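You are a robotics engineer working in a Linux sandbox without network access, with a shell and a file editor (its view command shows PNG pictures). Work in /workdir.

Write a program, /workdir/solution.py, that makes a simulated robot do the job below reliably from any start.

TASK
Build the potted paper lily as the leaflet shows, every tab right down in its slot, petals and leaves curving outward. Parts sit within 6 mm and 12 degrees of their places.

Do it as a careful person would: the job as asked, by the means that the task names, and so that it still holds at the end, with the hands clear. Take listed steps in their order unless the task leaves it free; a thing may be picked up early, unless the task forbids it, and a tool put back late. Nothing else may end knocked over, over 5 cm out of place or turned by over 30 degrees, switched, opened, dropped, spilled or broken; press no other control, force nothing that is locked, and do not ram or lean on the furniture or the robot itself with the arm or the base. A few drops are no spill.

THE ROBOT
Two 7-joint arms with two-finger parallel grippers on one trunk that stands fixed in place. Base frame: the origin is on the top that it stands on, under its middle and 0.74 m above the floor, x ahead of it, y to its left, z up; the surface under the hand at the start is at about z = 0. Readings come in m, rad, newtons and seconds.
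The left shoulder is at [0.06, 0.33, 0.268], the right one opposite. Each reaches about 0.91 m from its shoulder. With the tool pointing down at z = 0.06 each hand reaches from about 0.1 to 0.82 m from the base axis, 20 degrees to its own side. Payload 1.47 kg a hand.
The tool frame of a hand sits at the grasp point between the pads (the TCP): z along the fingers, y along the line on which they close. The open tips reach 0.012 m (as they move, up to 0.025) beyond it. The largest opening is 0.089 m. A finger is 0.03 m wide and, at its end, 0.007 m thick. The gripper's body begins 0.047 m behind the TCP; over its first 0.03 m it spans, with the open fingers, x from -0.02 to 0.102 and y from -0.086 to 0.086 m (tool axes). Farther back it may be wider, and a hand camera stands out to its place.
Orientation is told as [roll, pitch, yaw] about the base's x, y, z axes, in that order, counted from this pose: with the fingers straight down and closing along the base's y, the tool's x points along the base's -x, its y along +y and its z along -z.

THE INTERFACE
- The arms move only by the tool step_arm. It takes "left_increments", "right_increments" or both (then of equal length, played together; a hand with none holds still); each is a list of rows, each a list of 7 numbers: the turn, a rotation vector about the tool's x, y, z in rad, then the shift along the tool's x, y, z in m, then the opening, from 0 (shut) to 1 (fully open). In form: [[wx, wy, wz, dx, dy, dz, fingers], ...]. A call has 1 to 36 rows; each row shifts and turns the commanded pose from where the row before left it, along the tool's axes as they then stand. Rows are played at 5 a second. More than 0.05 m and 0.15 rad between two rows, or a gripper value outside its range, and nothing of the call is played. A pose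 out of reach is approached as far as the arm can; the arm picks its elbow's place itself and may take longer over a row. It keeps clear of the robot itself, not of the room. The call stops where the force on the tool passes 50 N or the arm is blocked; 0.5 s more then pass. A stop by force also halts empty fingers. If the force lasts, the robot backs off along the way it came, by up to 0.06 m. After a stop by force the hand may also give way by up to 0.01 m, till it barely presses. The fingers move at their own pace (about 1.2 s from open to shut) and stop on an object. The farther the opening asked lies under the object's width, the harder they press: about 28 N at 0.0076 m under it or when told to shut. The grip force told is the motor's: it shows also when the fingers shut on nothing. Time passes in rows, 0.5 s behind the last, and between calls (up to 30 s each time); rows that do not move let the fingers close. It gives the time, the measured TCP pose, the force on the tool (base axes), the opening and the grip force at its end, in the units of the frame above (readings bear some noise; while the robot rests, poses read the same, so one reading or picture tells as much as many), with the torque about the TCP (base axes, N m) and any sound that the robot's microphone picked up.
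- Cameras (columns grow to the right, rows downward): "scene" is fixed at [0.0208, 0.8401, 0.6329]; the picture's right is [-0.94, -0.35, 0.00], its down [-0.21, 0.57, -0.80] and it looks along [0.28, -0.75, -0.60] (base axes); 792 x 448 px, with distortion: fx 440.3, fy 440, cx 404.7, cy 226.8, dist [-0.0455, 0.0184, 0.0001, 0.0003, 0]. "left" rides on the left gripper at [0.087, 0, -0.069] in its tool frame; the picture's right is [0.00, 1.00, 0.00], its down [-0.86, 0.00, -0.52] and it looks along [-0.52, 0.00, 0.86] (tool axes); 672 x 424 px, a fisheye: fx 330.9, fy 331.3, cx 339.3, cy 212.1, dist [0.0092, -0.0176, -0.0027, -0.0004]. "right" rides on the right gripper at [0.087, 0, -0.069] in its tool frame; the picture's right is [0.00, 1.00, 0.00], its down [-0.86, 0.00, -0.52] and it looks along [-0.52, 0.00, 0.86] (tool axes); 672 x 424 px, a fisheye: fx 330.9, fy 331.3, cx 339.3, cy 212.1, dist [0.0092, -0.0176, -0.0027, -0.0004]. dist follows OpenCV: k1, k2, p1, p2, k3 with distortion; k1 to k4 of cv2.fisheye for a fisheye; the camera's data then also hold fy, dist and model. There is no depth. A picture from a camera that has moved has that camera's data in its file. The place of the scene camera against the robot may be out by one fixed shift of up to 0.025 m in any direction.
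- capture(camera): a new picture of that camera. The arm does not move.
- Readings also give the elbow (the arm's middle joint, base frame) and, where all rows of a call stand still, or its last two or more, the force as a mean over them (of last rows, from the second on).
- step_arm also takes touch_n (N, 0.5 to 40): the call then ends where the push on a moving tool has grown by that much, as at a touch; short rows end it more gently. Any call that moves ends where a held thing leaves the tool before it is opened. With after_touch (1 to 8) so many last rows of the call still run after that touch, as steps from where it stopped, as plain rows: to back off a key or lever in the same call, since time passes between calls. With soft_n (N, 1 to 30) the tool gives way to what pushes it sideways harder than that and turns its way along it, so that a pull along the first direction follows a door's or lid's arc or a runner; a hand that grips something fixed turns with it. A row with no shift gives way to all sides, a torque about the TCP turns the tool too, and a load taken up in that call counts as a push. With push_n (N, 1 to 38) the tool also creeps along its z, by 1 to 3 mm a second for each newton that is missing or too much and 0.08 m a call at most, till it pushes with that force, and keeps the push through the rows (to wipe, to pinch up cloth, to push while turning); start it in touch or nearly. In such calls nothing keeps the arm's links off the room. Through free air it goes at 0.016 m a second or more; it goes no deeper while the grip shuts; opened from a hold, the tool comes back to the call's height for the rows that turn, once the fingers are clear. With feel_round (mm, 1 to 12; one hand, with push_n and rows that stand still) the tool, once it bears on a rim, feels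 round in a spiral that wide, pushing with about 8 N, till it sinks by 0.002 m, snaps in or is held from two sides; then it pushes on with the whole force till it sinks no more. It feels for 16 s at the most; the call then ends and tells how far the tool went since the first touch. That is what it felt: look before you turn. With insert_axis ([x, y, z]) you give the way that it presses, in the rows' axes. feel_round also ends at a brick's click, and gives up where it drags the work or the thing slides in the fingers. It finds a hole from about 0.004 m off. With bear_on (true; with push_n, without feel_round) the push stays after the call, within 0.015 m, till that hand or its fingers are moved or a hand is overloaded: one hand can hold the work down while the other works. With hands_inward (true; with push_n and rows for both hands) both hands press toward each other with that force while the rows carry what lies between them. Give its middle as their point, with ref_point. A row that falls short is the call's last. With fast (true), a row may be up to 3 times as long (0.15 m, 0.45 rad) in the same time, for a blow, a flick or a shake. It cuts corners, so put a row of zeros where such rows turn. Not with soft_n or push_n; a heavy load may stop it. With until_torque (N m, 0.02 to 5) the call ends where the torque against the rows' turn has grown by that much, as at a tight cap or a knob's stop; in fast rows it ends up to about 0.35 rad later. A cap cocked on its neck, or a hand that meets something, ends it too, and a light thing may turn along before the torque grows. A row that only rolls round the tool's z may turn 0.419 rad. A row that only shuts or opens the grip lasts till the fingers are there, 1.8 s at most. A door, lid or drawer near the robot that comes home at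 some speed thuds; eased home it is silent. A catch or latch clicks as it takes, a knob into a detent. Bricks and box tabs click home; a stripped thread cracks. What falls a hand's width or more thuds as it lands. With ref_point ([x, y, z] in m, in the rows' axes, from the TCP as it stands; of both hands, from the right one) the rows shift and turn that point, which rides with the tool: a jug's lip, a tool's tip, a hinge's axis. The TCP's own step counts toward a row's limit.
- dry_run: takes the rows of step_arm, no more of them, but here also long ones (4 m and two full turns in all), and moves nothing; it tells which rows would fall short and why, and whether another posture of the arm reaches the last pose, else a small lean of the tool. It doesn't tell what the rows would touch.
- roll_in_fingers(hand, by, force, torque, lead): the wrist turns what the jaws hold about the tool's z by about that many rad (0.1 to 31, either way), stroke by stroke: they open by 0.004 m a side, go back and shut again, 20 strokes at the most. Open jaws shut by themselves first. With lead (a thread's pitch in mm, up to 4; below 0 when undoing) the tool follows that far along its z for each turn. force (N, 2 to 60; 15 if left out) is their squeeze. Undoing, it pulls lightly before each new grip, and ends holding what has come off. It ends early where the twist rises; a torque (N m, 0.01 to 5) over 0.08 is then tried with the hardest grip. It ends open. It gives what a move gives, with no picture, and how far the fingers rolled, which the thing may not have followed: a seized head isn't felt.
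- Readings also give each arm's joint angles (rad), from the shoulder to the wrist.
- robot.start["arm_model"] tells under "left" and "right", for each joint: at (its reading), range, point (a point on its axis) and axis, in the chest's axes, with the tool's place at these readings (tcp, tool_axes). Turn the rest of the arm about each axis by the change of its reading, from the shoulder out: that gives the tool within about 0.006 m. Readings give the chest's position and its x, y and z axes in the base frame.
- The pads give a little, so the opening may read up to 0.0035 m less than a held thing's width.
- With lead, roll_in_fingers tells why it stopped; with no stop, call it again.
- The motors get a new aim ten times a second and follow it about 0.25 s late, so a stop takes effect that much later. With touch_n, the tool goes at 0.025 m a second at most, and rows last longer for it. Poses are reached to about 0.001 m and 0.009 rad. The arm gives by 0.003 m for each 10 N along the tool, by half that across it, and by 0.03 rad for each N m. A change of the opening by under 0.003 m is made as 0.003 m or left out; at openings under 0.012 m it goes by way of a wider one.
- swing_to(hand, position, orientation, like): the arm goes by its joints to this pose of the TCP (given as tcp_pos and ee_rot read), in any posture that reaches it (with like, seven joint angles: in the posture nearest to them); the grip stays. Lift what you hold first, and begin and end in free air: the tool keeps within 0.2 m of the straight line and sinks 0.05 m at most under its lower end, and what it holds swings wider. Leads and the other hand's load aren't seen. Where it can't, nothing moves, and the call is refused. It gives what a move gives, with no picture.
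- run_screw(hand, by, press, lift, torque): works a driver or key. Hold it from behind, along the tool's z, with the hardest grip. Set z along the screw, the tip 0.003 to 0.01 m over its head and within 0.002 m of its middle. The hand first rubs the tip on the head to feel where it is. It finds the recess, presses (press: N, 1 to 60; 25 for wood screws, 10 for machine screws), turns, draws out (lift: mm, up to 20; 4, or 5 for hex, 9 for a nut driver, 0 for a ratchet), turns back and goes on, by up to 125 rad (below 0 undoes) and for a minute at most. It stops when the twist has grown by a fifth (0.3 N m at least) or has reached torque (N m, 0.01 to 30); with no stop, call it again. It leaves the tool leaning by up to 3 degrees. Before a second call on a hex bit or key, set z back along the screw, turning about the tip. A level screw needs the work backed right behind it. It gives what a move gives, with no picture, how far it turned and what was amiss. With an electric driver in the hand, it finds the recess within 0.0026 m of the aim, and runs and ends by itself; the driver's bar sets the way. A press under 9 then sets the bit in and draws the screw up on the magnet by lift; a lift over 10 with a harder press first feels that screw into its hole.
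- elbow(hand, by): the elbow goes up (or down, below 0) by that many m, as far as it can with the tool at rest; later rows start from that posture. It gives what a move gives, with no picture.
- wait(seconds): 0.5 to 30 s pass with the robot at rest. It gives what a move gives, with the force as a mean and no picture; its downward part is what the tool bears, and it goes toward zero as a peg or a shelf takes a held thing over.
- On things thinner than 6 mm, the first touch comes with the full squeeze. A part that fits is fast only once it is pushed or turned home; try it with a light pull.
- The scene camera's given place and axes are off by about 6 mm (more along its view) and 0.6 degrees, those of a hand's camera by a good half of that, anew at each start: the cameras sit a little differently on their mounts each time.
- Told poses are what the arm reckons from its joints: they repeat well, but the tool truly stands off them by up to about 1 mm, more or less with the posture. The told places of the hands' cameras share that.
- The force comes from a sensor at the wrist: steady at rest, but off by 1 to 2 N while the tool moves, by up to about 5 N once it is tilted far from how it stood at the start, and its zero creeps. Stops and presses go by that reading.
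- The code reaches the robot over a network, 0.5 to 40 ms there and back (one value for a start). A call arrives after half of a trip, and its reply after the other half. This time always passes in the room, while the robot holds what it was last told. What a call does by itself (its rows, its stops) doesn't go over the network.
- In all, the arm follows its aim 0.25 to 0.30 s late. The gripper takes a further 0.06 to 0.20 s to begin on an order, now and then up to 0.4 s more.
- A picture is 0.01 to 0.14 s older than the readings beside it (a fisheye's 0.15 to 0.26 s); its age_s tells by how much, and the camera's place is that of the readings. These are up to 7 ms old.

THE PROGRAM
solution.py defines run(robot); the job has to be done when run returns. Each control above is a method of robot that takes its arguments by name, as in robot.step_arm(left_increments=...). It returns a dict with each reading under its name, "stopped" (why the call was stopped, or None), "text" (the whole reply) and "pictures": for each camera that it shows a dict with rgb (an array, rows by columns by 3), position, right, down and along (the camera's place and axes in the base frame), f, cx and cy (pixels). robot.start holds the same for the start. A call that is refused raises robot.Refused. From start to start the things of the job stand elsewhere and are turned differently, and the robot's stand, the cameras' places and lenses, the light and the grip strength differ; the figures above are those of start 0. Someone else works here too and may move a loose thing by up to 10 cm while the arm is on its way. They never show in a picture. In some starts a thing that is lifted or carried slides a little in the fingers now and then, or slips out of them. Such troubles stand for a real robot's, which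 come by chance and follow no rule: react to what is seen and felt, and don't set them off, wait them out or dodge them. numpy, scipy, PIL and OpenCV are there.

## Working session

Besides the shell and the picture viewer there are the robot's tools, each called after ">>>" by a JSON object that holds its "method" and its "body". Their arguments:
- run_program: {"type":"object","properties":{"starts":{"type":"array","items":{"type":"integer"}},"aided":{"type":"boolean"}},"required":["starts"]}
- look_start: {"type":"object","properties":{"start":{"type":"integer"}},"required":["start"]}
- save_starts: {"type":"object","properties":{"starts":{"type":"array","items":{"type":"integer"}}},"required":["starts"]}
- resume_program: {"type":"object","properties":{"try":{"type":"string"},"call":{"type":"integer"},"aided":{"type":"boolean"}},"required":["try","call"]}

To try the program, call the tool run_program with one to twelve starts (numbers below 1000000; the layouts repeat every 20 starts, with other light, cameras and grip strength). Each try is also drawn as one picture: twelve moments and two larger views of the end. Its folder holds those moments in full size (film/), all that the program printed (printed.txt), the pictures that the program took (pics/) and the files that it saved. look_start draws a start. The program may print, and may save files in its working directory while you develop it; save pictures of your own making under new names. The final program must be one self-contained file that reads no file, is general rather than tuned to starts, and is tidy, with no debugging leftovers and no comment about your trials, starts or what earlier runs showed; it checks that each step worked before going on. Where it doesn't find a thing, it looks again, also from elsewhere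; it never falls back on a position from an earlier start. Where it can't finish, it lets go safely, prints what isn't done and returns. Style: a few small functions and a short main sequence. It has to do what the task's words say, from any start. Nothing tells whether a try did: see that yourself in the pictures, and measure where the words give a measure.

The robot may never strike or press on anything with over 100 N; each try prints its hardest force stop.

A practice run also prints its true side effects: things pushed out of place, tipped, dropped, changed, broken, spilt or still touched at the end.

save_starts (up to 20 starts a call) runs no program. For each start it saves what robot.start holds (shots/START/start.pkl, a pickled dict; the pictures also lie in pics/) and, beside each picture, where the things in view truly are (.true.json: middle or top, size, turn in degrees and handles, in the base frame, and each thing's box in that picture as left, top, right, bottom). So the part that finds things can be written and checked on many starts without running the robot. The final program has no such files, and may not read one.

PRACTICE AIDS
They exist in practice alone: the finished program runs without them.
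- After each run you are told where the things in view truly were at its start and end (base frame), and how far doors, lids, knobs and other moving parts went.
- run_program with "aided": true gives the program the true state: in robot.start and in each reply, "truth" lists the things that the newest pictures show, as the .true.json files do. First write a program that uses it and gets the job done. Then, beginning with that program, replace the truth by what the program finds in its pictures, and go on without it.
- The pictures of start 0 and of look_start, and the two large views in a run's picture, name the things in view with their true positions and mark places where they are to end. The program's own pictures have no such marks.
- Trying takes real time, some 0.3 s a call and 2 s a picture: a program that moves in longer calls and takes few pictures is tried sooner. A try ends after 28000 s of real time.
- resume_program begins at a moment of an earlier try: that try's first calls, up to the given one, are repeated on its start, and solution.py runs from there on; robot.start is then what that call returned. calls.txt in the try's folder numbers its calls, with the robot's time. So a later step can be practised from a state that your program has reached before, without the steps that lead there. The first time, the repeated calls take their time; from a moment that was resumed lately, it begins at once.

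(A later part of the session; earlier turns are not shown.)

```bash
cd /workdir && cat src/50_survey.py dev/debug.py dev/brief.sh dev/cases.py dev/t22.py dev/sub.py dev/lib.py
```

```text
# ---------------------------------------------------------------- finding things

def look(arm, targets, azimuths, elevations, distance, rolls=(0, 60, -60, 120, -120, 180), beside=None):
    """A picture from the handiest of these viewpoints."""
    poses = [sight(*way, distance, roll) for *way, roll in itertools.product(targets, azimuths, elevations, rolls)]
    arm.go(arm.plan(poses, beside=beside, margin=0.015))
    return arm.snap()


def take_turn(arm):
    arm.other.park()
    return arm


def first_sight(arms):
    """The pot's pose but for sixths of a turn, and the view that showed it."""
    for x, y in ((0.28, 0.2), (0.33, 0.12), (0.25, 0.32), (0.3, 0.03)):
        for arm in arms:
            with contextlib.suppress(Setback):
                view = look(arm, [(x, arm.side * y, 0)], [180], [90], 0.46, (0, 180), arm.other.body(arm.other.posture))
                head = spot_head(view, np.array([0.3, arm.side * y]), (0.22, 0.45))
                if head is not None:
                    return head, view
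    raise Setback("the pot is not to be seen")


def fit_board(views, guess):
    """The board's pose, by its wooden racks and the rim of its mat."""
    square = np.stack(np.meshgrid(np.linspace(-1, 1, 5), np.linspace(-1, 1, 21), 1), -1).reshape(-1, 3)
    wood = np.vstack([apply(frame, square * half * (0.9, 0.95, 1)) for frame, half in BOARD[1:]])
    rim, (frame, half) = square[np.abs(square[:, :2]).max(1) == 1], BOARD[0]
    tests = [(wood, WOOD, 1), *((apply(frame, rim * (half + (out, out, 0))), MAT, -np.sign(out)) for out in (-0.006, 0.006))]
    for size in (0.05, 0.02, 0.006, 0.002):
        frames = guess @ twist(np.vstack([np.zeros(6), rng.normal(0, size, (400, 6)) * (1, 1, 0, 0, 0, 2)]))
        scores = 0
        for view, (points, colour, sign) in itertools.product(views, tests):
            pixels = view.project(carried(frames, points))
            scores += sign * (sample(cv2.GaussianBlur(view.maps[colour], (0, 0), 1 + 150 * size), pixels)
                              * view.within(pixels)).mean(1)
        guess = frames[scores.argmax()]
    return guess


def calibrate(arm, views, pot):
    """Finds how the camera sits on its mount from views of the holes in the head; gives the pot's pose."""
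    sightings = []
    for view in views:
        head = spot_head(view, pot[:2, 3], (0.04, 0.04))
        if head is not None:
            head = head @ turn("z", 60 * round(heading(inv(head) @ pot) / 60))
            holes = [(seat, spot_hole(view, head @ seat.frame, seat.kind is STAMEN, 2.5 * MM)) for seat in SEATS[1:]]
            sightings += [(view, seat.frame[:3, 3], view.project(hole)) for seat, hole in holes if hole is not None]
    if len({id(view) for view, _, _ in sightings}) < 3:
        raise Setback("the head of the pot is not seen well enough")

    def misses(x):
        for view in views:
            view.frame = view.told @ twist(x[:6])
        placed = pot @ twist([x[6], x[7], x[8], 0, 0, x[9]])
        return np.concatenate([view.project(apply(placed, point)) - pixel for view, point, pixel in sightings]
                              + [x / (0.004, 0.004, 0.004, 0.006, 0.006, 0.006, 1, 1, 0.0005, 10)])

    x = least_squares(misses, np.zeros(10), x_scale=MM).x
    misses(x)
    arm.mount = twist(x[:6])
    return pot @ twist([x[6], x[7], 0, 0, 0, x[9]])


def face_soil_slot(pot, views):
    """The pot's pose, turned by that sixth which points its x at the slot in the soil."""
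    turns = [pot @ turn("z", angle) for angle in range(0, 360, 60)]
    votes = [sum(spot_hole(view, frame @ SEATS[0].frame, False, 2.5 * MM) is not None for view in views) for frame in turns]
    if max(votes) == 0:
        raise Setback("the slot in the soil is not to be seen")
    return turns[np.argmax(votes)]


def overview(arm, room, x=0.0):
    """Pictures from high over this arm's half of the table."""
    views = []
    for offsets in ((0.42, 0.36, 0.3), (0.14, 0.18, 0.22)):
        for offset in offsets:
            with contextlib.suppress(Setback):
                target = (0.24 + x, room.board[1, 3] + arm.side * offset, 0)
                views.append(look(arm, [target], [180], [90], 0.42, (0, 180, 30, -30, 150, -150)))
                break
    return views


def find_rest(arm):
    """A posture in which the arm is as far out of the other's way as the room allows."""
    places = list(itertools.product((0.62, 0.54, 0.46, 0.38), range(90, 271, 45)))
    poses = [shift(0.24, arm.side * y, 0.38) @ turn("z", angle) @ DOWN for y, angle in places]
    plan = arm.plan(poses, costs=-20 * np.array(places)[:, 0], beside=arm.other.chain.column, margin=0.03)
    return plan.posture if plan else arm.rest


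def get_bearings(arms, room):
    """Finds the pot and the board, calibrates both cameras on the pot, and gives the views taken."""
    room.pot, view = first_sight(arms)
    room.board = fit_board([view], shift(*room.pot[:3, 3]))
    for arm in arms:
        arm.rest = find_rest(arm)
    views, pots = [], []
    for arm in arms:
        own, head = overview(take_turn(arm), room), room.pot[:3, 3] + (0, 0, HEAD_HEIGHT)
        for azimuth, distance in ((0, 0.15), (120, 0.2), (240, 0.15)):
            with contextlib.suppress(Setback):
                own.append(look(arm, [head], np.add(azimuth, (-25, 0, 25)), (55, 65), distance))
        pots.append(calibrate(arm, own, room.pot))
        views += own
    room.pot = face_soil_slot(pots[0] @ twist(untwist(inv(pots[0]) @ pots[1]) / 2), views)
    room.board = fit_board(views, room.board)
    return views


def hide_known(room, views, ignore=None):
    for view in views:
        view.hide_shape(POT, room.pot)
        for part in room.parts:
            if part is not ignore:
                view.hide_shape(part.kind.shape, part.frame)


def merit(shares):
    """How well a shape fits the best two views; others may show it hidden by things not yet known."""
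    return np.sort(shares)[-2:].mean() if len(shares) else 0


def best_fit(trials, least):
    """The pose from the first of these fits that is good, else from the best one; None if that is poor, too."""
    fits = []
    for trial in trials:
        frame, shares = trial()
        fits.append((merit(shares), frame))
        if merit(shares) > 0.88:
            break
    score, frame = max(fits, key=lambda fit: fit[0])
    return frame if score > least else None


def refit(room, part, views, buried=-1.0):
    """Sets a part's pose by pictures that should show it about where it is thought to be."""
    hide_known(room, views, part)
    search = functools.partial(recognise, part.kind.shape, views, part.middle, part.frame, buried)
    frame = best_fit([functools.partial(refine, part.kind.shape, part.frame, views, buried), search, search], 0.52)
    part.lost = frame is None
    if part.lost:
        raise Setback(f"the {part.kind.name} is not where it should be")
    part.frame = frame


def nearest_views(views, place):
    return sorted((view for view in views if view.shows(place)), key=lambda view: np.linalg.norm(view.eye - place))[:4]


def identify(room, kind, views, place):
    """The part that two or more views show near a place, resting on something; or None."""
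    views = nearest_views(views, place)
    frame = best_fit([functools.partial(recognise, kind.shape, views, place)] * 3, 0.64) if len(views) > 1 else None
    if frame is None:
        return None
    gaps = room.distance(apply(frame, kind.shape.cloud))
    return Part(kind, frame) if gaps.min() < 0.012 and gaps[kind.shape.cloud[:, 2] > 0].min() > -0.01 else None


def still_there(part, views):
    """Tells if a part is where it was last seen, as far as these views show."""
    views = nearest_views(views, part.middle)
    frame, shares = refine(part.kind.shape, part.frame, views)
    fits = merit(shares) > 0.7 and np.less(gap(frame, part.frame), (6 * MM, 8)).all()
    return not part.lost and (fits or len(views) < 2)


def find_parts(room, views):
    """Adds the parts that these views show and that are not yet known; gives places that deserve a closer look."""
    hide_known(room, views)
    grid = apply(room.board, np.mgrid[-0.37:0.22:0.008, -0.7:0.68:0.008, 0.006:0.2:0.008].reshape(3, -1).T)
    grid = grid[(grid[:, 2] < 0.1) | (np.linalg.norm(grid[:, :2] - room.pot[:2, 3], axis=1) < 0.11)]
    unclear = []
    for kind in (STAMEN, SPRAY, PETAL):
        failed = [np.full(3, np.inf)]
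        while len(failed) < 8 and sum(part.kind is kind for part in room.parts) < sum(s.kind is kind for s in SEATS):
            place = next((p for p in clusters(views, kind.colour, grid) if cdist([p], failed).min() > 0.02), None)
            if place is None:
                unclear += failed[1:]
                break
            part = identify(room, kind, views, place)
            if part is None:
                failed.append(place)
                continue
            room.parts.append(part)
            for view in views:
                view.hide_shape(kind.shape, part.frame)
        else:
            unclear += failed[1:] * (len(failed) == 8)
    return unclear


def survey(arms, room, views=()):
    """Looks anew for the parts that are not in the pot, from ever more places while some are missing."""
    room.floor = 0.1
    views = list(views) or [view for arm in arms for view in overview(take_turn(arm), room, rng.uniform(-0.05, 0.05))]
    room.parts = [part for part in room.parts if part.seat or still_there(part, views)]
    unclear = find_parts(room, views)
    for x in (-0.1, 0.1):
        if len(room.parts) == len(SEATS):
            break
        for arm in arms:
            views += overview(take_turn(arm), room, x)
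            for place in [place for place in unclear if place[1] * arm.side > 0][:3]:
                with contextlib.suppress(Setback):
                    views.append(look(arm, [place], range(0, 360, 60), (60, 75), 0.27))
        unclear = find_parts(room, views)
    room.floor = 0
# ---- dev only: records every call so that a run can be replayed offline
import pickle, time, traceback, sys
np.set_printoptions(precision=3, suppress=True, linewidth=200)
LOG = open('log.txt', 'w'); CASES = open('refits.pkl', 'wb')
def log(*a):
    print(*a, file=LOG); LOG.flush()
class Recorder:
    def __init__(s, robot):
        s.robot, s.start, s.Refused, s.file, s.n, s.truth = robot, robot.start, robot.Refused, open('rec.pkl', 'wb'), 0, []
        s.save(robot.start)
    def save(s, x):
        if isinstance(x, dict) and x.get('pictures'):
            x = dict(x); x['pictures'] = {k: dict(p, rgb=cv2.imencode('.png', p['rgb'])[1]) for k, p in x['pictures'].items()}
        pickle.dump(x, s.file); s.file.flush()
    def __getattr__(s, name):
        def f(**kw):
            s.n += 1
            try: r = getattr(s.robot, name)(**kw)
            except s.Refused as e:
                s.save((name, kw)); s.save(str(e)); log(s.n, name, 'REFUSED', kw.get('hand'), np.round(kw.get('like', 0), 2)); raise
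            s.save((name, kw)); s.save(r); s.truth = r.get('truth', s.truth)
            h = kw.get('hand') or ('left' if 'left_increments' in kw else 'right' if 'right_increments' in kw else None)
            if h and h + '_tcp_pos' in r:
                q = np.array(r[h + '_joint angles'])
                log(s.n, r['clock'], name[:5], h[0], np.array(r[h + '_tcp_pos']) * 1000, 'q', q.round(2), 'F', r.get(h + '_mean force', r[h + '_wrist_force']), 'w', r[h + '_width'], r[h + '_grasp_force'],
                    ('dq %.3f' % np.abs(q - kw['like']).max()) if 'like' in kw else '', r['stopped'] or '', r.get('sound') or '')
            elif name == 'capture': log(s.n, 'capture', kw['camera'])
            return r
        return f
def _tile(view, shape, frame, size=300):
    p = view.outline(shape, frame)[1]
    if len(p) < 2: return np.zeros((size, size, 3), np.uint8)
    m = (p.min(0) + p.max(0)) / 2; z = size / ((p.max(0) - p.min(0)).max() + 40); A = np.array([[z, 0, size / 2 - z * m[0]], [0, z, size / 2 - z * m[1]]])
    im = cv2.warpAffine((255 * (view.image[:, :, ::-1] / 255.) ** .7).astype(np.uint8), A, (size, size), flags=cv2.INTER_CUBIC)
    for u in p[::2] * z + A[:, 2]: cv2.circle(im, tuple(np.round(u).astype(int)), 1, (255, 255, 0), -1)
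    return im
REC = [None]; TILES = []
_refit, _run, _best_fit, _spot_hole, _vi, _sits, _choose, _survey, _lower, _grasp, _lay = refit, run, best_fit, spot_hole, View.__init__, sits, choose, survey, lower, grasp, lay_down
LAST = []
def _view_init(s, p, m):
    _vi(s, p, m); s.raw = (dict({k: v for k, v in p.items() if k != 'rgb'}, png=cv2.imencode('.png', p['rgb'])[1]), m)
View.__init__ = _view_init
def best_fit(trials, least):
    def wrap(t):
        def g():
            r = t(); LAST.append(r[1].round(2)); return r
        return g
    return _best_fit([wrap(t) for t in trials], least)
def refit(room, part, views, *a):
    before = part.frame; LAST.clear(); ok = 'FAIL'; who = sys._getframe(1).f_code.co_name
    try:
        _refit(room, part, views, *a); ok = ''
    finally:
        pickle.dump(dict(kind=part.kind.name, prior=before, views=[(*v.raw, np.packbits(v.hidden)) for v in views], truth=REC[0].truth, n=REC[0].n, pot=room.pot, who=who), CASES); CASES.flush()
        d = untwist(inv(before) @ part.frame)
        log('   refit', len(TILES), who, part.kind.name, *LAST, 'truth', truth_error(part), 'moved', (d[:3] * 1000).round(1), np.degrees(d[3:]).round(1), ok)
        for v in views:
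            t = _tile(v, part.kind.shape, part.frame, 200); cv2.putText(t, f'{len(TILES)} c{REC[0].n} {ok}', (4, 16), 0, .5, (255, 255, 255), 2); TILES.append(t)
        T = TILES + [0 * t] * (-len(TILES) % 9)
        cv2.imwrite('tiles.png', np.vstack([np.hstack(T[i:i + 9]) for i in range(0, len(T), 9)]))
def truth_error(part):
    v = part.kind.shape.vertices; c = apply(part.frame, (v.min(0) + v.max(0)) / 2 if part.kind is not STAMEN else (0, 0, .0355))
    T = [t for t in REC[0].truth if part.kind.name in t['name']]
    if not T: return None
    t = min(T, key=lambda t: np.linalg.norm(t['centre'] - c))
    return np.r_[(c - t['centre']) * 1000, np.degrees(np.arccos(part.frame[2, 2])) - t['tilt']].round(1)
def spot_hole(view, frame, is_round, reach):
    r = _spot_hole(view, frame, is_round, reach)
    if reach > 2.6 * MM: log('   hole', None if r is None else apply(inv(frame), r)[:2] * 1000)
    return r
def sits(room, part, seat):
    d = untwist(inv(room.pot @ seat.frame) @ part.frame); r = _sits(room, part, seat)
    log('   seat', seat.name, (d[:3] * 1000).round(1), np.degrees(d[3:]).round(1), r); return r
def choose(arms, room, seat):
    r = part, setter, picker, grips = _choose(arms, room, seat)
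    log('chosen', seat.name, part.middle, 'set', setter.hand, 'pick', picker.hand, 'final' if grips is part.kind.final else 'passing' if grips is part.kind.passing else 'others'); return r
def survey(arms, room, *a):
    _survey(arms, room, *a); log('surveyed', len(room.parts), *(p.kind.name[:2] + str((p.middle * 1000).round().astype(int)) for p in room.parts if not p.seat))
def lower(arm, seated):
    r = _lower(arm, seated); log('   lowered', r, ((arm.tool[:3, 3] - seated[:3, 3]) * 1000).round(1)); return r
def grasp(arm, part, *a, **k):
    _grasp(arm, part, *a, **k); log('   grasped', arm.hand, part.kind.name, 'at', (apply(arm.grip.frame, (0, 0, .022)) * 1000).round(), 'w', arm.width)
def lay_down(arm):
    p = arm.load; _lay(arm); log('   laid', p.kind.name, p.middle)
_init = Setback.__init__
def _logged(s, *a):
    _init(s, *a)
    if 'was refused' not in a[0]: log('!! SETBACK', *a)
Setback.__init__ = _logged
def run(robot):
    REC[0] = Recorder(robot); t = time.time()
    _run(REC[0]); print('real', round(time.time() - t), 'calls', REC[0].n)
#!/bin/bash
grep "SETBACK\|chosen\|surveyed\|laid\|FAIL\|lowered False\|seat .*False\|hole None\|stopped" /workdir/runs/$1/log.txt | grep -v "^[0-9]* [0-9.]* s.*touch" | cut -c1-${2:-170}
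from lib import *
K={k.name:k for k in (PETAL,SPRAY,STAMEN)}
def cases(pattern='../runs/*/refits.pkl'):
    for fn in sorted(glob.glob(pattern)):
        f=open(fn,'rb')
        while True:
            try: c=pickle.load(f)
            except EOFError: break
            V=[]
            for p,m,h in c['views']:
                v=View(dict(p,rgb=cv2.imdecode(p['png'],1)),m); v.hidden=np.unpackbits(h)[:v.hidden.size].reshape(v.hidden.shape)>0; V.append(v)
            c['views']=V; c['kind']=K[c['kind']]; c['id']=fn.split('/')[-2].replace('_start','s')+'#%d'%c['n']
            yield c
def err(c,frame):
    k=c['kind']; v=k.shape.vertices; p=apply(frame,(v.min(0)+v.max(0))/2 if k is not STAMEN else (0,0,.0355))
    T=[t for t in c['truth'] if k.name in t['name']]
    if not T: return np.full(4,np.nan)
    t=min(T,key=lambda t:np.linalg.norm(t['centre']-p))
    return np.r_[(p-t['centre'])*1000,np.degrees(np.arccos(frame[2,2]))-t['tilt']]
def tile2(view,shape,frame,size=450,gam=.6):
    pts,p,n,col=view.outline(shape,frame); miss,found=view.edges(p,n,col,2.5)
    hid=sample(view.hidden.astype(np.float32),p[None])[0]>0
    m=(p.min(0)+p.max(0))/2; z=size/((p.max(0)-p.min(0)).max()+24); A=np.array([[z,0,size/2-z*m[0]],[0,z,size/2-z*m[1]]])
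    im=cv2.warpAffine((255*(view.image[:,:,::-1]/255.)**gam).astype(np.uint8),A,(size,size),flags=cv2.INTER_CUBIC)
    for u,a,b,h,q in zip(p*z+A[:,2],miss,found,hid,pts): cv2.circle(im,tuple(np.round(u).astype(int)),1,(0,255,0) if b and abs(a)<1.3 else (0,255,255) if b else (255,255,255) if h or q[2]<0 else (255,0,255),-1)
    return im
from cases import *
T=[]
for c in cases():
    if c['id'] in sys.argv[1:]:
        s=c['kind'].shape; f,a=refine(s,c['prior'],c['views'])
        for v in c['views']:
            t=tile2(v,s,f); cv2.putText(t,c['id'],(4,16),0,.5,(255,255,255),1); T.append(t)
sheet(T,4,'../view/a.png')
def sub(f,*pairs):
    f='/workdir/'+f; s=open(f).read()
    for a,b in zip(pairs[::2],pairs[1::2]):
        assert s.count(a)==1,(f,a,s.count(a)); s=s.replace(a,b)
    open(f,'w').write(s)
import sys,glob,pickle,os,json,time; sys.path.insert(0,'/workdir/dev')
for f in sorted(glob.glob('/workdir/src/*.py')): exec(compile(open(f).read(),f,'exec'))
np.set_printoptions(precision=3,suppress=True,linewidth=170)
def sheet(T,cols,out):
    T=list(T)
    while len(T)%cols: T.append(0*T[0])
    cv2.imwrite(out,np.vstack([np.hstack(T[i:i+cols]) for i in range(0,len(T),cols)]))
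def tile(view,shape,frame,size=320,gam=.7,marks=()):
    p=view.outline(shape,frame)[1]
    if len(p)<2: return np.zeros((size,size,3),np.uint8)
    q=np.vstack([p]+[np.atleast_2d(m) for m in marks])
    m=(q.min(0)+q.max(0))/2; z=size/((q.max(0)-q.min(0)).max()+20); A=np.array([[z,0,size/2-z*m[0]],[0,z,size/2-z*m[1]]])
    im=cv2.warpAffine((255*(view.image[:,:,::-1]/255.)**gam).astype(np.uint8),A,(size,size),flags=cv2.INTER_CUBIC)
    for u in p*z+A[:,2]: cv2.circle(im,tuple(np.round(u).astype(int)),1,(255,255,0),-1)
    for m in marks:
        for u in np.atleast_2d(m)*z+A[:,2]: cv2.circle(im,tuple(np.round(u).astype(int)),1,(255,0,255),-1)
    return im
CAL0=np.load('/workdir/dev/cal0.npy')
def old(f):
    d=pickle.load(open('/workdir/runs/'+f+'.pkl','rb')); h,p=list(d['pictures'].items())[0]
    v=View(p,twist(CAL0[:6] if h=='left' else CAL0[6:12])); v.d=d; return v
def fit_model(make,x,sig,items,poses,reaches,hold=None,free_shift=2.5):
    x0=x.copy(); P0=np.array(poses); dp=np.zeros((len(poses),6)); sh=np.zeros((len(items),2)); bias=np.zeros(1)
    for reach in reaches:
        S=make(x); obs=[]; tree=None
        for n,(v,k) in enumerate(items):
            pts,spots,nrm,col=v.outline(S,P0[k]@twist(dp[k])); d,ok=v.edges(spots+sh[n],nrm,col,reach+.5)
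            dist,idx=cKDTree(S.vertices).query(pts,2); w=dist[:,::-1]/dist.sum(1,keepdims=True); rest=pts-(S.vertices[idx]*w[...,None]).sum(1)
            obs.append((idx[ok],w[ok],rest[ok],nrm[ok],(spots+sh[n]+nrm*d[:,None])[ok]))
        def res(y):
            V=make(y[:len(x)],True); D=y[len(x):len(x)+dp.size].reshape(-1,6); H=y[len(x)+dp.size:-1].reshape(-1,2); out=[]
            for n,((v,k),(idx,w,rest,nrm,q)) in enumerate(zip(items,obs)):
                out.append(((v.project(apply(P0[k]@twist(D[k]),(V[idx]*w[...,None]).sum(1)+rest))+H[n]-q)*nrm).sum(1)+0*y[-1])
            return np.concatenate(out+[y[-1:]*100,np.tile((y[:len(x)]-x0)/sig*.3,3),np.tile(H.ravel()/free_shift*1,8),np.tile((D*(hold if hold is not None else 1e-3)).ravel(),30)])
        s=least_squares(res,np.r_[x,dp.ravel(),sh.ravel(),bias],x_scale='jac',loss="soft_l1",f_scale=max(.5,reach/4),max_nfev=12)
        x=s.x[:len(x)]; dp=s.x[len(x):len(x)+dp.size].reshape(-1,6); sh=s.x[len(x)+dp.size:-1].reshape(-1,2); bias=s.x[-1:]
    n=sum(len(o[0]) for o in obs); print('points',n,'median',np.median(np.abs(s.fun[:n])),'bias',bias,'shifts',sh.ravel().round(1))
    return x,[P0[k]@twist(dp[k]) for k in range(len(P0))],sh
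def maker(f):
    def make(x,quick=False): return np.vstack([m[0] for m in f(x)]) if quick else Shape(f(x))
    return make
```

```bash
cd /workdir && for s in 24 68 89 134; do echo "== $s"; dev/brief.sh 018_start$s 150; done
```

```text
== 24
surveyed 8 st[373  41  22] le[ 360 -254   49] pe[ 269 -467   16] pe[240  85  66] pe[ 132 -245   16] pe[240 154  66] pe[ 241 -306   65] pe[ 77 184  13]
chosen leaf spray [ 0.36  -0.254  0.049] set right pick right final
chosen stamen bunch [0.373 0.041 0.022] set left pick left final
chosen petal at 0 degrees [0.24  0.085 0.066] set left pick left final
!! SETBACK the left hand cannot set the petal at 0 degrees as it holds it
   laid petal [0.411 0.038 0.064]
surveyed 8 pe[ 269 -467   16] pe[ 132 -245   16] pe[240 154  66] pe[ 241 -306   65] pe[ 77 184  13] pe[426  74  19]
chosen petal at 0 degrees [ 0.132 -0.245  0.016] set right pick left passing
!! SETBACK the left arm went astray
!! SETBACK the left arm went astray
!! SETBACK the left arm went astray
!! SETBACK the left arm went astray
!! SETBACK the left arm is refused every way
surveyed 8 pe[ 269 -467   16] pe[ 132 -245   16] pe[240 154  66] pe[ 241 -306   65] pe[ 77 184  13] pe[426  74  19]
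chosen petal at 0 degrees [0.426 0.074 0.019] set right pick left passing
chosen petal at 120 degrees [ 0.132 -0.245  0.016] set left pick right passing
!! SETBACK the right hand missed the petal
surveyed 8 pe[ 269 -467   16] pe[ 134 -244   17] pe[240 154  66] pe[ 241 -306   65] pe[ 77 184  13]
chosen petal at 120 degrees [ 0.241 -0.306  0.065] set left pick left final
chosen petal at 240 degrees [ 0.134 -0.244  0.017] set right pick left passing
!! SETBACK the left arm went astray
!! SETBACK the left arm went astray
!! SETBACK the left arm went astray
!! SETBACK the left arm went astray
!! SETBACK the left arm is refused every way
surveyed 8 pe[ 269 -467   16] pe[ 134 -244   17] pe[240 154  66] pe[ 77 184  13]
chosen petal at 240 degrees [0.24  0.154 0.066] set right pick right final
   lowered False [-0.   0.1 12.5]
   lowered False [-0.   0.6 13. ]
   lowered False [-0.4  0.3 13.2]
   lowered False [ 0.2  0.1 11.2]
chosen petal at 60 degrees [0.077 0.184 0.013] set right pick right others
!! SETBACK the right hand missed the petal
surveyed 8 pe[ 269 -467   16] pe[ 134 -244   17] pe[ 79 181  14]
chosen petal at 60 degrees [ 0.134 -0.244  0.017] set right pick left passing
chosen petal at 180 degrees [ 0.269 -0.467  0.016] set left pick right passing
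   lowered False [ 0.5 -0.  11.1]
chosen petal at 300 degrees [0.079 0.181 0.014] set left pick right others
!! SETBACK the petal has to be laid where it can be taken better
   laid petal [ 0.416 -0.003  0.032]
surveyed 8 pe[419  -4  21]
chosen petal at 300 degrees [ 0.419 -0.004  0.021] set left pick right passing
!! SETBACK the left arm went astray
!! SETBACK the left arm went astray
!! SETBACK the left arm went astray
!! SETBACK the stamen bunch is not where it should be
   refit 57 inspect stamen bunch [0.37 0.41 0.32 0.33] [0.33 0.34 0.37 0.31] [0.17 0.25 0.21 0.32] truth [-0.5 -0.3  0.4  0.2] moved [0. 0. 0.] [0. 0.
surveyed 7
!! SETBACK no stamen bunch is to be seen
surveyed 7
!! SETBACK no stamen bunch is to be seen
surveyed 7
!! SETBACK no stamen bunch is to be seen
surveyed 7
!! SETBACK no stamen bunch is to be seen
surveyed 7
!! SETBACK no stamen bunch is to be seen
surveyed 7
!! SETBACK no stamen bunch is to be seen
surveyed 7
!! SETBACK no stamen bunch is to be seen
surveyed 7
!! SETBACK no stamen bunch is to be seen
surveyed 7
!! SETBACK no stamen bunch is to be seen
surveyed 7
!! SETBACK no stamen bunch is to be seen
== 68
surveyed 8 st[380 134  21] le[ 410 -153   51] pe[ 291 -135   65] pe[291 185  66] pe[292 255  66] pe[ 291 -204   65] pe[291 325  66] pe[ 239 -380   12]
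chosen leaf spray [ 0.41  -0.153  0.051] set right pick right final
chosen stamen bunch [0.38  0.134 0.021] set right pick right final
chosen petal at 0 degrees [0.291 0.185 0.066] set right pick right final
chosen petal at 120 degrees [ 0.291 -0.204  0.065] set left pick left final
   lowered False [ 0.2 -0.5 13.3]
chosen petal at 240 degrees [ 0.291 -0.135  0.065] set left pick right others
!! SETBACK the petal has to be laid where it can be taken better
   laid petal [ 0.143 -0.124  0.036]
surveyed 8 pe[292 255  66] pe[291 325  66] pe[ 239 -380   12] pe[ 136 -132   11]
chosen petal at 240 degrees [ 0.136 -0.132  0.011] set right pick left passing
!! SETBACK the left arm went astray
!! SETBACK the left arm went astray
!! SETBACK the left arm went astray
!! SETBACK the left arm went astray
!! SETBACK the left arm is refused every way
surveyed 8 pe[292 255  66] pe[291 325  66] pe[ 239 -380   12] pe[ 136 -132   11]
chosen petal at 240 degrees [0.292 0.255 0.066] set right pick right final
chosen petal at 60 degrees [0.291 0.325 0.066] set right pick right final
chosen petal at 180 degrees [ 0.239 -0.38   0.012] set left pick right passing
chosen petal at 300 degrees [ 0.136 -0.132  0.011] set left pick right passing
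== 89
surveyed 8 st[320 292  19] le[ 361 -107   47] pe[241 233  65] pe[240 -90  65] pe[ 240 -160   64] pe[242 303  65] pe[ 289 -317   15] pe[241 374  64]
chosen leaf spray [ 0.361 -0.107  0.047] set right pick right final
chosen stamen bunch [0.32  0.292 0.019] set right pick right final
chosen petal at 0 degrees [0.241 0.233 0.065] set right pick right final
160 237.3 step_ r [260.8 208.8 111.3] q [ 0.94  0.55  0.26  1.65  0.06  1.04 -2.  ] F [0.6, -0.2, 1.5] w 0.0468 0.5  stopped in row 5 (right hand): th
!! SETBACK the right arm stopped in row 5 (right hand): the force on the tool changed by as much as was asked; the commanded pose now lies on the row'
!! SETBACK the right hand missed the petal
surveyed 8 pe[241 232  66] pe[240 -90  65] pe[ 240 -160   64] pe[242 303  65] pe[ 289 -317   15] pe[241 374  64]
chosen petal at 0 degrees [0.241 0.232 0.066] set right pick right final
   lowered False [-0.4 -0.2 11.9]
   lowered False [-0.6 -1.3 11.8]
   lowered False [-0.9 -1.2 11.5]
   lowered False [-0.8 -1.3 11.4]
   lowered False [-1.  -0.7 13.8]
   lowered False [-1.8 -1.5 14. ]
   seat petal at 0 degrees [-0.8 -2.   3.2] [-0.3  4.9 -0.8] False
   seat petal at 0 degrees [-0.4 -2.6  3. ] [-0.8  4.2 -0.1] False
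   seat petal at 0 degrees [-0.4 -2.6  4.7] [-1.3  5.4  0.2] False
!! SETBACK the petal at 0 degrees does not sit right
surveyed 8 pe[240 -90  65] pe[ 240 -160   64] pe[ 289 -317   15] pe[241 374  64] pe[241 307  61] pe[268  23 160]
chosen petal at 0 degrees [0.268 0.023 0.16 ] set right pick right final
chosen petal at 120 degrees [ 0.24  -0.16   0.064] set left pick left final
chosen petal at 240 degrees [ 0.24  -0.09   0.065] set right pick right final
!! SETBACK the right hand cannot get at the petal
surveyed 8 pe[241 -89  67] pe[ 289 -317   15] pe[241 374  64] pe[241 307  61]
chosen petal at 240 degrees [ 0.241 -0.089  0.067] set right pick right others
!! SETBACK the petal has to be laid where it can be taken better
   laid petal [ 0.429 -0.002  0.029]
surveyed 8 pe[ 289 -317   15] pe[241 374  64] pe[241 307  61] pe[431  -6  19]
chosen petal at 240 degrees [ 0.431 -0.006  0.019] set right pick left passing
   seat petal at 240 degrees [ 1.7 -5.9  1.8] [-4.3  1.  -2.7] False
   seat petal at 240 degrees [ 2.1 -5.8  5.6] [-3.8  2.7 -2.2] False
   seat petal at 240 degrees [ 1.8 -2.6  3.6] [-1.7  5.8  0.1] False
!! SETBACK the petal at 240 degrees does not sit right
surveyed 8 pe[ 289 -317   15] pe[241 374  64] pe[241 307  61] pe[222  98 161]
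chosen petal at 240 degrees [0.222 0.098 0.161] set right pick right final
   seat petal at 240 degrees [ 0.7 -7.1  2.2] [-5.5  1.8 -2.9] False
   seat petal at 240 degrees [ 2.4 -6.   5.6] [-4.   2.1 -2.6] False
   seat petal at 240 degrees [ 2.3 -6.1  5.8] [-4.2  2.4 -2.7] False
!! SETBACK the petal at 240 degrees does not sit right
surveyed 8 pe[ 289 -317   15] pe[241 374  64] pe[241 307  61] pe[225  97 161]
chosen petal at 240 degrees [0.225 0.097 0.161] set left pick left final
   lowered False [ 0.1 -0.2 14.3]
   lowered False [-1.1 -0.1 13.1]
chosen petal at 60 degrees [0.241 0.307 0.061] set right pick right final
   seat petal at 60 degrees [ 0.1 -1.3  3. ] [-0.5  4.9 -0.7] False
   seat petal at 60 degrees [ 4.5 -2.5 -1.8] [-1.  -2.5  0.7] False
   seat petal at 60 degrees [ 4.5 -2.3 -1.9] [-0.6 -2.6  0.9] False
!! SETBACK the petal at 60 degrees does not sit right
surveyed 8 pe[ 289 -317   15] pe[241 374  64] pe[305  48 163]
chosen petal at 60 degrees [0.305 0.048 0.163] set right pick right final
chosen petal at 180 degrees [0.241 0.374 0.064] set left pick left final
chosen petal at 300 degrees [ 0.289 -0.317  0.015] set left pick right passing
!! SETBACK the stamen bunch is not where it should be
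   refit 101 inspect stamen bunch [0.21 0.4  0.23 0.32] [0.3  0.32 0.24 0.22] [0.34 0.39 0.34 0.26] truth [-0.8 -3.5 -0.7  0.9] moved [0. 0. 0.] [ 0. 
   seat petal at 0 degrees [ 1.6 -0.4  3.9] [-1.1  4.3 -0. ] False
surveyed 7 pe[264  12 149]
!! SETBACK no stamen bunch is to be seen
surveyed 7 pe[265  26 164]
!! SETBACK no stamen bunch is to be seen
surveyed 7 pe[265  26 164]
!! SETBACK no stamen bunch is to be seen
surveyed 7 pe[264  11 149]
!! SETBACK no stamen bunch is to be seen
surveyed 7 pe[265  23 161]
!! SETBACK no stamen bunch is to be seen
surveyed 7 pe[264  10 150]
!! SETBACK no stamen bunch is to be seen
surveyed 7 pe[265  10 146]
!! SETBACK no stamen bunch is to be seen
surveyed 7 pe[264  11 151]
!! SETBACK no stamen bunch is to be seen
surveyed 7 pe[265  12 146]
!! SETBACK no stamen bunch is to be seen
surveyed 7 pe[266  24 161]
!! SETBACK no stamen bunch is to be seen
== 134
surveyed 8 st[411   1  21] le[ 411 -203   51] pe[ 290 -327   66] pe[463 392  17] pe[289 135  62] pe[ 291 -256   66] pe[ 154 -136   14] pe[ 37 158   8]
chosen leaf spray [ 0.411 -0.203  0.051] set right pick right final
chosen stamen bunch [0.411 0.001 0.021] set right pick right final
   hole None
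!! SETBACK the hole for the stamen bunch is not to be seen
   laid stamen bunch [0.176 0.108 0.031]
surveyed 8 pe[ 290 -327   66] pe[463 392  17] pe[ 291 -256   66] st[176  98   7] pe[289 133  69] pe[ 45 155  14] pe[ 150 -136   11]
chosen stamen bunch [0.176 0.098 0.007] set right pick right others
!! SETBACK the stamen bunch has to be laid where it can be taken better
   laid stamen bunch [0.13  0.15  0.029]
surveyed 8 pe[ 290 -327   66] pe[ 291 -256   66] st[136 152  10] pe[291 133  67] pe[461 392  22] pe[ 44 155  14] pe[ 153 -136   13]
chosen stamen bunch [0.136 0.152 0.01 ] set right pick right final
   lowered False [-0.2 -0.2 12.6]
   lowered False [ 0.3  0.2 12.6]
chosen petal at 0 degrees [0.291 0.133 0.067] set right pick right final
chosen petal at 120 degrees [ 0.291 -0.256  0.066] set left pick left final
chosen petal at 240 degrees [0.044 0.155 0.014] set left pick right passing
!! SETBACK the right hand cannot get at the petal
surveyed 8 pe[ 290 -327   66] pe[461 392  22] pe[ 41 155  13] pe[ 151 -136   12]
chosen petal at 240 degrees [0.461 0.392 0.022] set right pick left passing
   lowered False [ 0.2  0.4 14.9]
chosen petal at 60 degrees [ 0.151 -0.136  0.012] set right pick left passing
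chosen petal at 180 degrees [ 0.29  -0.327  0.066] set left pick left final
chosen petal at 300 degrees [0.041 0.155 0.013] set left pick right others
!! SETBACK the right arm went astray
!! SETBACK the right arm went astray
!! SETBACK the right arm went astray
!! SETBACK the right arm went astray
!! SETBACK the right arm is refused every way
surveyed 8 pe[ 41 155  13]
chosen petal at 300 degrees [0.041 0.155 0.013] set left pick right others
!! SETBACK the right arm went astray
!! SETBACK the right arm went astray
!! SETBACK the right arm went astray
!! SETBACK the right arm went astray
!! SETBACK the right arm is refused every way
surveyed 8 pe[ 41 155  13]
chosen petal at 300 degrees [0.041 0.155 0.013] set left pick right others
!! SETBACK the right arm went astray
!! SETBACK the right arm went astray
!! SETBACK the right hand missed the petal
surveyed 8 pe[ 41 155  12]
chosen petal at 300 degrees [0.041 0.155 0.012] set left pick right passing
```

```bash
cd /workdir && for s in 24 89 176 68; do echo "== $s"; grep "refit.* inspect" -A1 runs/018_start$s/log.txt | grep -v "^--" | cut -c1-220 | head -16; done
```

```text
== 24
   refit 57 inspect stamen bunch [0.37 0.41 0.32 0.33] [0.33 0.34 0.37 0.31] [0.17 0.25 0.21 0.32] truth [-0.5 -0.3  0.4  0.2] moved [0. 0. 0.] [0. 0. 0.] FAIL
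   refit 61 inspect leaf spray [0.69 0.27 1.   0.98] truth [-0.3 -2.2  0.1 -0.5] moved [ 0.6 -0.5 -0.8] [-0.  -0.6  0.5] 
   seat leaf spray [ 0.8 -0.7 -0.2] [-0.   3.5  0.4] True
   refit 65 inspect petal [0.97 0.99 0.82 0.84] truth [ 0.4 -0.6  0.6  0.7] moved [-0.5  0.5  1.3] [0.9 1.5 0.3] 
   seat petal at 180 degrees [ 1.  -0.1  1.6] [ 0.1  4.7 -0.5] True
   refit 69 inspect petal [0.91 0.87 0.93 0.86] truth [-0.9 -0.1 -0.2  0.7] moved [-0.9  2.1 -0. ] [ 1.3  1.3 -0.6] 
   seat petal at 60 degrees [0.  1.1 0.7] [ 0.5  4.7 -1.2] True
   refit 73 inspect petal [1.   0.97 0.72 0.98] truth [ 1.2 -0.4 -0.1  0.4] moved [ 0.7 -1.  -0.6] [ 0.1  0.2 -0.1] 
   seat petal at 240 degrees [ 0.5 -1.1  0.6] [-0.3  4.3 -0.2] True
   refit 77 inspect petal [1.   0.99 0.91 0.55] truth [-0.8 -0.2 -0.1  0.4] moved [-0.1 -0.3 -0.8] [ 0.1  0.3 -0.1] 
   seat petal at 120 degrees [0.4 0.  0.7] [-0.3  4.4 -0.2] True
   refit 81 inspect petal [0.96 0.87 0.94 0.97] truth [ 0.  -0.3  1.2  1.2] moved [-0.6 -0.9  0.8] [-0.4  1.   0.4] 
   seat petal at 0 degrees [-0.1 -0.8  1.7] [-0.7  1.   0.7] True
   refit 85 inspect petal [0.89 0.97 0.92 0.97] truth [ 0.5  0.1 -0.2  0.5] moved [0.2 0.2 0.1] [-0.2  0.   0.4] 
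   seat petal at 300 degrees [ 0.4 -0.7  0.6] [-0.1  4.5  0.2] True
== 89
   refit 101 inspect stamen bunch [0.21 0.4  0.23 0.32] [0.3  0.32 0.24 0.22] [0.34 0.39 0.34 0.26] truth [-0.8 -3.5 -0.7  0.9] moved [0. 0. 0.] [ 0. -0. -0.] FAIL
   refit 105 inspect leaf spray [0.75 0.18 0.26 0.91] [0.73 0.18 0.24 0.91] [0.81 0.19 0.25 0.94] truth [-1.3 -2.5  2.   1.7] moved [ 1.  -1.2  0.3] [-3.9 -0.3  1.7] 
   seat leaf spray [-0.5 -3.2  2.2] [-4.1  4.   1.6] True
   refit 109 inspect petal [0.68 0.59 0.93 0.1 ] [0.4  0.21 0.77 0.19] [0.3  0.25 0.77 0.16] truth [-3.6 -0.9 -2.6  2. ] moved [-3.   0.5 -2.7] [2.1 0.9 2.2] 
   seat petal at 120 degrees [-2.1  2.1 -2.3] [1.8 0.7 1.9] True
   refit 113 inspect petal [0.07 0.93 0.7  0.55] [0.11 0.92 0.69 0.49] [0.09 0.93 0.7  0.58] truth [ 3.3 -2.9 -3.3  1. ] moved [-0.6  2.7 -3.9] [1.7 0.6 2.2] 
   seat petal at 300 degrees [-1.4  1.5 -2.3] [1.9 4.7 2.3] True
   refit 117 inspect petal [0.92 0.99 0.69 0.15] truth [ 0.4 -0.8  0.7  0.7] moved [-0.4  0.4  0.9] [ 0.2  0.9 -0.2] 
   seat petal at 180 degrees [ 2.4 -0.1  1.7] [-0.1  4.7 -0.4] True
   refit 121 inspect petal [0.88 0.27 0.85 0.43] [0.42 0.2  0.79 0.21] [0.43 0.23 0.16 0.52] truth [-2.9 -2.7 -1.2  2.5] moved [-1.8  0.8 -1.3] [ 0.5  1.9 -0.6] 
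   seat petal at 60 degrees [-1.7 -0.7  1. ] [-0.2  6.5 -1.5] True
   refit 125 inspect petal [0.55 0.51 0.78 0.98] truth [-0.1 -2.1  3.2  0.4] moved [2.2 1.5 1.6] [-0.8  0.1  0.7] 
   seat petal at 0 degrees [ 1.6 -0.4  3.9] [-1.1  4.3 -0. ] False
   refit 129 inspect petal [1.   0.96 0.29 0.8 ] truth [ 0.  -0.8  0.6  0.3] moved [-0.1  0.3 -0.2] [0.5 0.3 0.5] 
   seat petal at 240 degrees [ 0.8 -2.2  0.6] [0.1 0.2 0.3] True
== 176
   refit 56 inspect leaf spray [0.38 0.2  0.89 0.94] truth [-0.7  0.5 -0.6 -0.2] moved [ 0.1 -0.9 -0.9] [-0.8 -0.3  0.4] 
   seat leaf spray [-1.2 -1.3 -0.7] [-0.8  3.8  0.5] True
   refit 60 inspect petal [0.68 0.91 0.99 0.75] truth [1.2 0.9 1.4 1.3] moved [-0.5 -0.1  1.8] [-0.5  0.9 -0.5] 
   seat petal at 300 degrees [-0.5 -0.1  2.8] [-0.1  5.3 -0.3] False
   refit 64 inspect petal [0.74 0.93 0.85 0.69] truth [1.5 0.9 0.9 0.5] moved [-1.1 -0.7  0.7] [-0.9  0.4  0.5] 
   seat petal at 240 degrees [ 0.1 -1.6  1.5] [-1.5  4.3  0.2] True
   refit 68 inspect petal [0.75 0.64 0.93 0.91] truth [-0.4  1.5  1.1  0.9] moved [ 0.9 -0.8  0.9] [-0.2  0.1  1.1] 
   seat petal at 60 degrees [-0.5  0.3  1.4] [-0.5  0.7  0.6] True
   refit 72 inspect petal [0.93 0.91 0.84 0.73] truth [-0.1 -0.6  0.   0.2] moved [-0.5  0.9  1.3] [0.4 1.5 0. ] 
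   seat petal at 180 degrees [ 0.5 -0.5  0.6] [-0.1  4.2 -0.6] True
   refit 76 inspect petal [0.54 0.67 0.97 0.97] truth [-0.9  1.2 -0.2  0.6] moved [ 0.4 -0.2 -0.4] [-0.7 -0.1 -0.4] 
   seat petal at 0 degrees [-0.5 -0.1  0.7] [-0.6  4.6 -0.2] True
   refit 80 inspect stamen bunch [0.25 0.32 0.19 0.59] [0.2  0.26 0.32 0.36] [0.39 0.34 0.3  0.37] truth [-0.5  1.8  0.   0.2] moved [0. 0. 0.] [-0.  0.  0.] FAIL
   refit 84 inspect petal [0.8  0.94 0.91 0.58] truth [0.  0.2 1.8 1.3] moved [-0.4  1.4  3. ] [ 0.1  1.6 -0.3] 
   seat petal at 120 degrees [ 0.6 -0.3  3.1] [-0.4  5.2 -0.7] False
== 68
   refit 46 inspect stamen bunch [0.56 0.4  0.26 0.72] [0.64 0.27 0.23 0.58] [0.55 0.37 0.35 0.45] truth [ 0.3  0.7 -0.4  3.3] moved [-2.6 -0.7 -0.6] [-0.2  4.4 14.8] 
   seat stamen bunch [-0.1 -1.   0.1] [-2.7  2.4 89.6] True
   refit 50 inspect leaf spray [0.95 0.17 0.75 0.99] truth [ 0.9  0.1 -0.2 -0.6] moved [ 0.7  0.1 -0.6] [-0.1 -1.1 -0.4] 
   seat leaf spray [-0.6  1.1 -0.5] [ 0.1  3.4 -0.2] True
   refit 54 inspect petal [0.84 0.8  0.94 0.97] truth [ 0.1  1.1 -0.2 -0.1] moved [ 0.7 -1.5 -0.5] [-0.9 -0.6  0.3] 
   seat petal at 0 degrees [ 0.  -0.5  0.2] [-0.8  3.8  0.5] True
   refit 58 inspect petal [0.98 0.9  0.87 0.93] truth [1.1 0.6 1.1 0.8] moved [0.2 0.1 1.6] [0.  0.4 0.5] 
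   seat petal at 240 degrees [-0.3 -0.6  1.4] [-0.4  0.7  0.6] True
   refit 62 inspect petal [1.   0.92 0.85 0.95] truth [-0.7 -0.1  0.3  0.7] moved [0.1 1.2 0.8] [0.5 1.1 0. ] 
   seat petal at 120 degrees [-0.2  0.   1.3] [ 0.1  4.7 -0.3] True
   refit 66 inspect petal [0.89 0.7  0.95 0.97] truth [0.  1.3 0.8 0.3] moved [ 0.4 -0.4  1.4] [0.3 0.4 1.1] 
   seat petal at 60 degrees [0.5 0.7 1.5] [0.1 4.3 0.8] True
   refit 70 inspect petal [0.95 0.95 0.91 0.91] truth [ 0.6 -0.6  0.1  0.3] moved [-0.  -0.7  0.6] [0.1 0.7 1. ] 
   seat petal at 180 degrees [ 0.3 -0.4  0.8] [-0.4  4.3  0.2] True
   refit 74 inspect petal [0.41 0.91 0.98 0.99] truth [1.2 1.2 0.3 0.3] moved [-0.6 -2.9 -0.1] [-1.7 -0.1  0.5] 
   seat petal at 300 degrees [-0.  -1.   0.9] [-0.4  4.2  0.9] True
```

```bash
cd /workdir/dev && cat t23.py rec.py; export OMP_NUM_THREADS=1; python t23.py '018_start89' 2>&1 | head -50
```

```text
import pickle,glob,os,sys,numpy as np
np.set_printoptions(precision=3,suppress=True,linewidth=220)
def recs(path):
    f=open(path+'/rec.pkl','rb'); out=[]
    while True:
        try: out.append(pickle.load(f))
        except EOFError: break
    return out[0], list(zip(out[1::2],out[2::2]))
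for d in sorted(sum((glob.glob('../runs/'+p) for p in sys.argv[1:]),[])):
    if not os.path.exists(d+'/rec.pkl'): continue
    s,R=recs(d)
    if 'truth' not in s: continue
    known=[(t['name'],np.array(t['centre'])) for t in s['truth']]; rd=dict(s); pots=[]
    for i,((name,kw),r) in enumerate(R):
        if isinstance(r,str): continue
        rd.update(r)
        if name!='capture': continue
        for t in r.get('truth',[]):
            c=np.array(t['centre'])
            if 'pot' in t['name']: pots.append(np.r_[c[:2]*1000,t['yaw']])
            if min([np.linalg.norm(c-k) for n,k in known if n==t['name']]+[9])>.008:
                near=min(np.linalg.norm(c-rd[h+'_tcp_pos']) if rd[h+'_grasp_force']>2 else 9 for h in ('left','right'))
                if near>.1 and c[2]<.07: print(d[8:],i+1,rd['clock'],t['name'],c,t['tilt'])
                known.append((t['name'],c))
    if pots and np.ptp(pots,axis=0).max()>1.1: print(d,'POT',np.ptp(pots,axis=0))
from lib import *
def records(path):
    f=open(path+'/rec.pkl','rb'); out=[]
    while True:
        try: out.append(pickle.load(f))
        except EOFError: break
    for x in out:
        if isinstance(x,dict):
            for p in (x.get('pictures') or {}).values(): p['rgb']=cv2.imdecode(p['rgb'],1)
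    return out[0], list(zip(out[1::2],out[2::2]))
Traceback (most recent call last):
  File "/workdir/dev/t23.py", line 23, in <module>
    if near>.1 and c[2]<.07: print(d[8:],i+1,rd['clock'],t['name'],c,t['tilt'])
                                                                     ~^^^^^^^^
KeyError: 'tilt'
```

```bash
cd /workdir && grep -n "refit\|hole\|lowered\|seat \|grasped\|chosen" runs/018_start89/log.txt | head -60 | cut -c1-200
```

```text
42:chosen leaf spray [ 0.361 -0.107  0.047] set right pick right final
49:   refit 0 close_in leaf spray [0.93 0.96] truth [-2.2 -3.   0.7 -1.7] moved [-2.9 -3.   3.6] [ 0.2 -0.6  0.5] 
54:   grasped right leaf spray at [54.  0. 12.] w 0.0724
60:   refit 2 take_aim leaf spray [0.95] truth [-2.1 -2.   0.6 -0.2] moved [-0.7 -0.2  0.7] [ 1.  -0.4 -1.8] 
61:   hole [-0.6 -2. ]
81:   lowered True [-0.3 -0.7 -1.4]
87:   refit 3 check_seat leaf spray [0.95 0.97] truth [-2.3 -1.6  1.6  0.2] moved [-1.5  0.1  3.2] [-0.1  4.1 -0.1] 
88:   seat leaf spray [-1.5 -1.9  1.9] [-0.2  4.2 -0.3] True
89:chosen stamen bunch [0.32  0.292 0.019] set right pick right final
98:   refit 5 close_in stamen bunch [0.8  0.36] [0.8  0.36] [0.81 0.36] truth [ 1.1 -3.1  0.6  0.4] moved [-3.2  0.1 -0. ] [-0.   1.5  1.5] 
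103:   grasped right stamen bunch at [ 2.  1. 27.] w 0.0132
111:   refit 7 take_aim stamen bunch [0.29] [0.7] [0.31] truth [-3.  -1.7 -2.2  1.3] moved [ 1.6  5.1 -2.6] [ 1.4 -1.8 10.5] 
114:   refit 8 take_aim stamen bunch [0.67] [0.67] [0.31] truth [-1.9 -2.4 -2.2  1. ] moved [-2.8 -0.8  0.4] [-0.6  1.9 -0.3] 
115:   hole [-1.6  1.3]
136:   lowered True [-0.4  0.2 -2.5]
143:   refit 9 check_seat stamen bunch [0.77 0.77] [0.76 0.78] [0.77 0.78] truth [-0.8 -3.5 -0.7  0.9] moved [0.5 0.3 2.2] [ 0.5 -0.4  0.1] 
144:   seat stamen bunch [ 1.5 -1.3 -0.1] [  -0.6   -1.1 -149.9] True
145:chosen petal at 0 degrees [0.241 0.233 0.065] set right pick right final
153:   refit 11 close_in petal [0.94 0.95] truth [ 0.8 -3.6  1.3 -1.8] moved [ 2.3 -1.6 -0.1] [-0.9 -3.9 -1.1] 
180:chosen petal at 0 degrees [0.241 0.232 0.066] set right pick right final
187:   refit 13 close_in petal [0.94 0.96] truth [ 0.9 -3.7  1.5 -0.2] moved [-0.7 -0.2  1.3] [0.1 1.7 0.2] 
192:   grasped right petal at [36.  0. 51.] w 0.034
199:   refit 15 take_aim petal [0.9] truth [-2.5 -1.6 -1.9 -0.8] moved [ 2.1  0.6 -3.6] [ 3.5 -1.1  0.9] 
200:   hole [-0.8 -2.2]
209:   lowered False [-0.4 -0.2 11.9]
218:   lowered False [-0.6 -1.3 11.8]
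227:   lowered False [-0.9 -1.2 11.5]
236:   lowered False [-0.8 -1.3 11.4]
241:   refit 16 take_aim petal [0.9] truth [-2.5 -1.1 -0.5  0.9] moved [-2.2  0.4  2.7] [-0.4  2.8 -0.9] 
242:   hole [-0.7 -1.7]
249:   lowered False [-1.  -0.7 13.8]
255:   lowered False [-1.8 -1.5 14. ]
273:   lowered True [-0.8 -0.5 -0.1]
280:   refit 17 check_seat petal [0.94 0.97] truth [-1.5 -0.9  2.1  0.9] moved [-1.   0.5  3.3] [-0.1  4.8 -0.7] 
281:   seat petal at 0 degrees [-0.8 -2.   3.2] [-0.3  4.9 -0.8] False
286:   refit 19 check_seat petal [0.82 0.97 0.39] truth [-1.4 -1.   2.4  0.3] moved [ 0.4 -0.6 -0.2] [-0.5 -0.7  0.7] 
287:   seat petal at 0 degrees [-0.4 -2.6  3. ] [-0.8  4.2 -0.1] False
291:   refit 22 check_seat petal [0.35 0.91 0.83 0.21] [0.33 0.9  0.83 0.22] [0.37 0.9  0.82 0.21] truth [-1.1 -1.5  3.2  1.6] moved [-0.1 -0.1  1.6] [-0.5  1.2  0.3] 
292:   seat petal at 0 degrees [-0.4 -2.6  4.7] [-1.3  5.4  0.2] False
329:chosen petal at 0 degrees [0.268 0.023 0.16 ] set right pick right final
336:   refit 26 close_in petal [0.66 0.61] [0.43 0.31] [0.68 0.66] truth [ 5.  -1.1 -0.5  8.1] moved [-3.5 -4.2  2.6] [-1.1  2.1  1.3] 
341:   grasped right petal at [38.  0. 51.] w 0.0336
346:   refit 28 take_aim petal [0.82] [0.8] [0.41] truth [-2.4 -1.1  0.9  0.4] moved [-0.8 -8.2  3.5] [-8.5  1.  -5.2] 
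349:   refit 29 take_aim petal [0.84] [0.59] [0.54] truth [-2.3 -1.1  0.3  1.1] moved [ 0.1  0.  -0.5] [0.1 0.  0.3] 
350:   hole [-0.7 -1.3]
369:   lowered True [-0.  -0.2  0.8]
376:   refit 30 check_seat petal [0.95 0.95] truth [-2.4 -0.8  1.8  0.2] moved [-0.1 -0.7  1.6] [-0.5  4.1 -0.8] 
377:   seat petal at 0 degrees [-0.7 -2.   2.5] [-0.3  4.2 -0.7] True
378:chosen petal at 120 degrees [ 0.24  -0.16   0.064] set left pick left final
388:   refit 32 close_in petal [0.95 0.93] truth [-0.4 -0.1  1.  -1.3] moved [2.2 5.1 0.5] [ 0.7 -3.2  1.2] 
393:   grasped left petal at [38.  0. 51.] w 0.034
400:   refit 34 take_aim petal [0.81] [0.8] [0.81] truth [-0.2 -0.2 -0.1  1.1] moved [-0.8  0.2 -0.1] [-0.3  2.   0.2] 
401:   hole [0.9 2.2]
419:   lowered True [ 0.9 -0.1  0.4]
426:   refit 35 check_seat petal [0.91 0.93] truth [-0.9 -0.5  0.8  0.4] moved [-0.6 -0.2 -0. ] [-0.2 -0.4 -0.1] 
427:   seat petal at 120 degrees [0.9 1.6 0.4] [-0.3 -0.3 -0.3] True
428:chosen petal at 240 degrees [ 0.24  -0.09   0.065] set right pick right final
438:   refit 37 close_in petal [0.97 0.93] truth [ 0.4 -3.7  1.4  0.3] moved [1.7 0.5 1.6] [ 0.1 -0.9  1.1] 
458:chosen petal at 240 degrees [ 0.241 -0.089  0.067] set right pick right others
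465:   refit 39 close_in petal [0.9  0.95] truth [-2.2 -1.5  2.   0.1] moved [-2.5  1.7  0.2] [-0.1 -0.3  0.7] 
```

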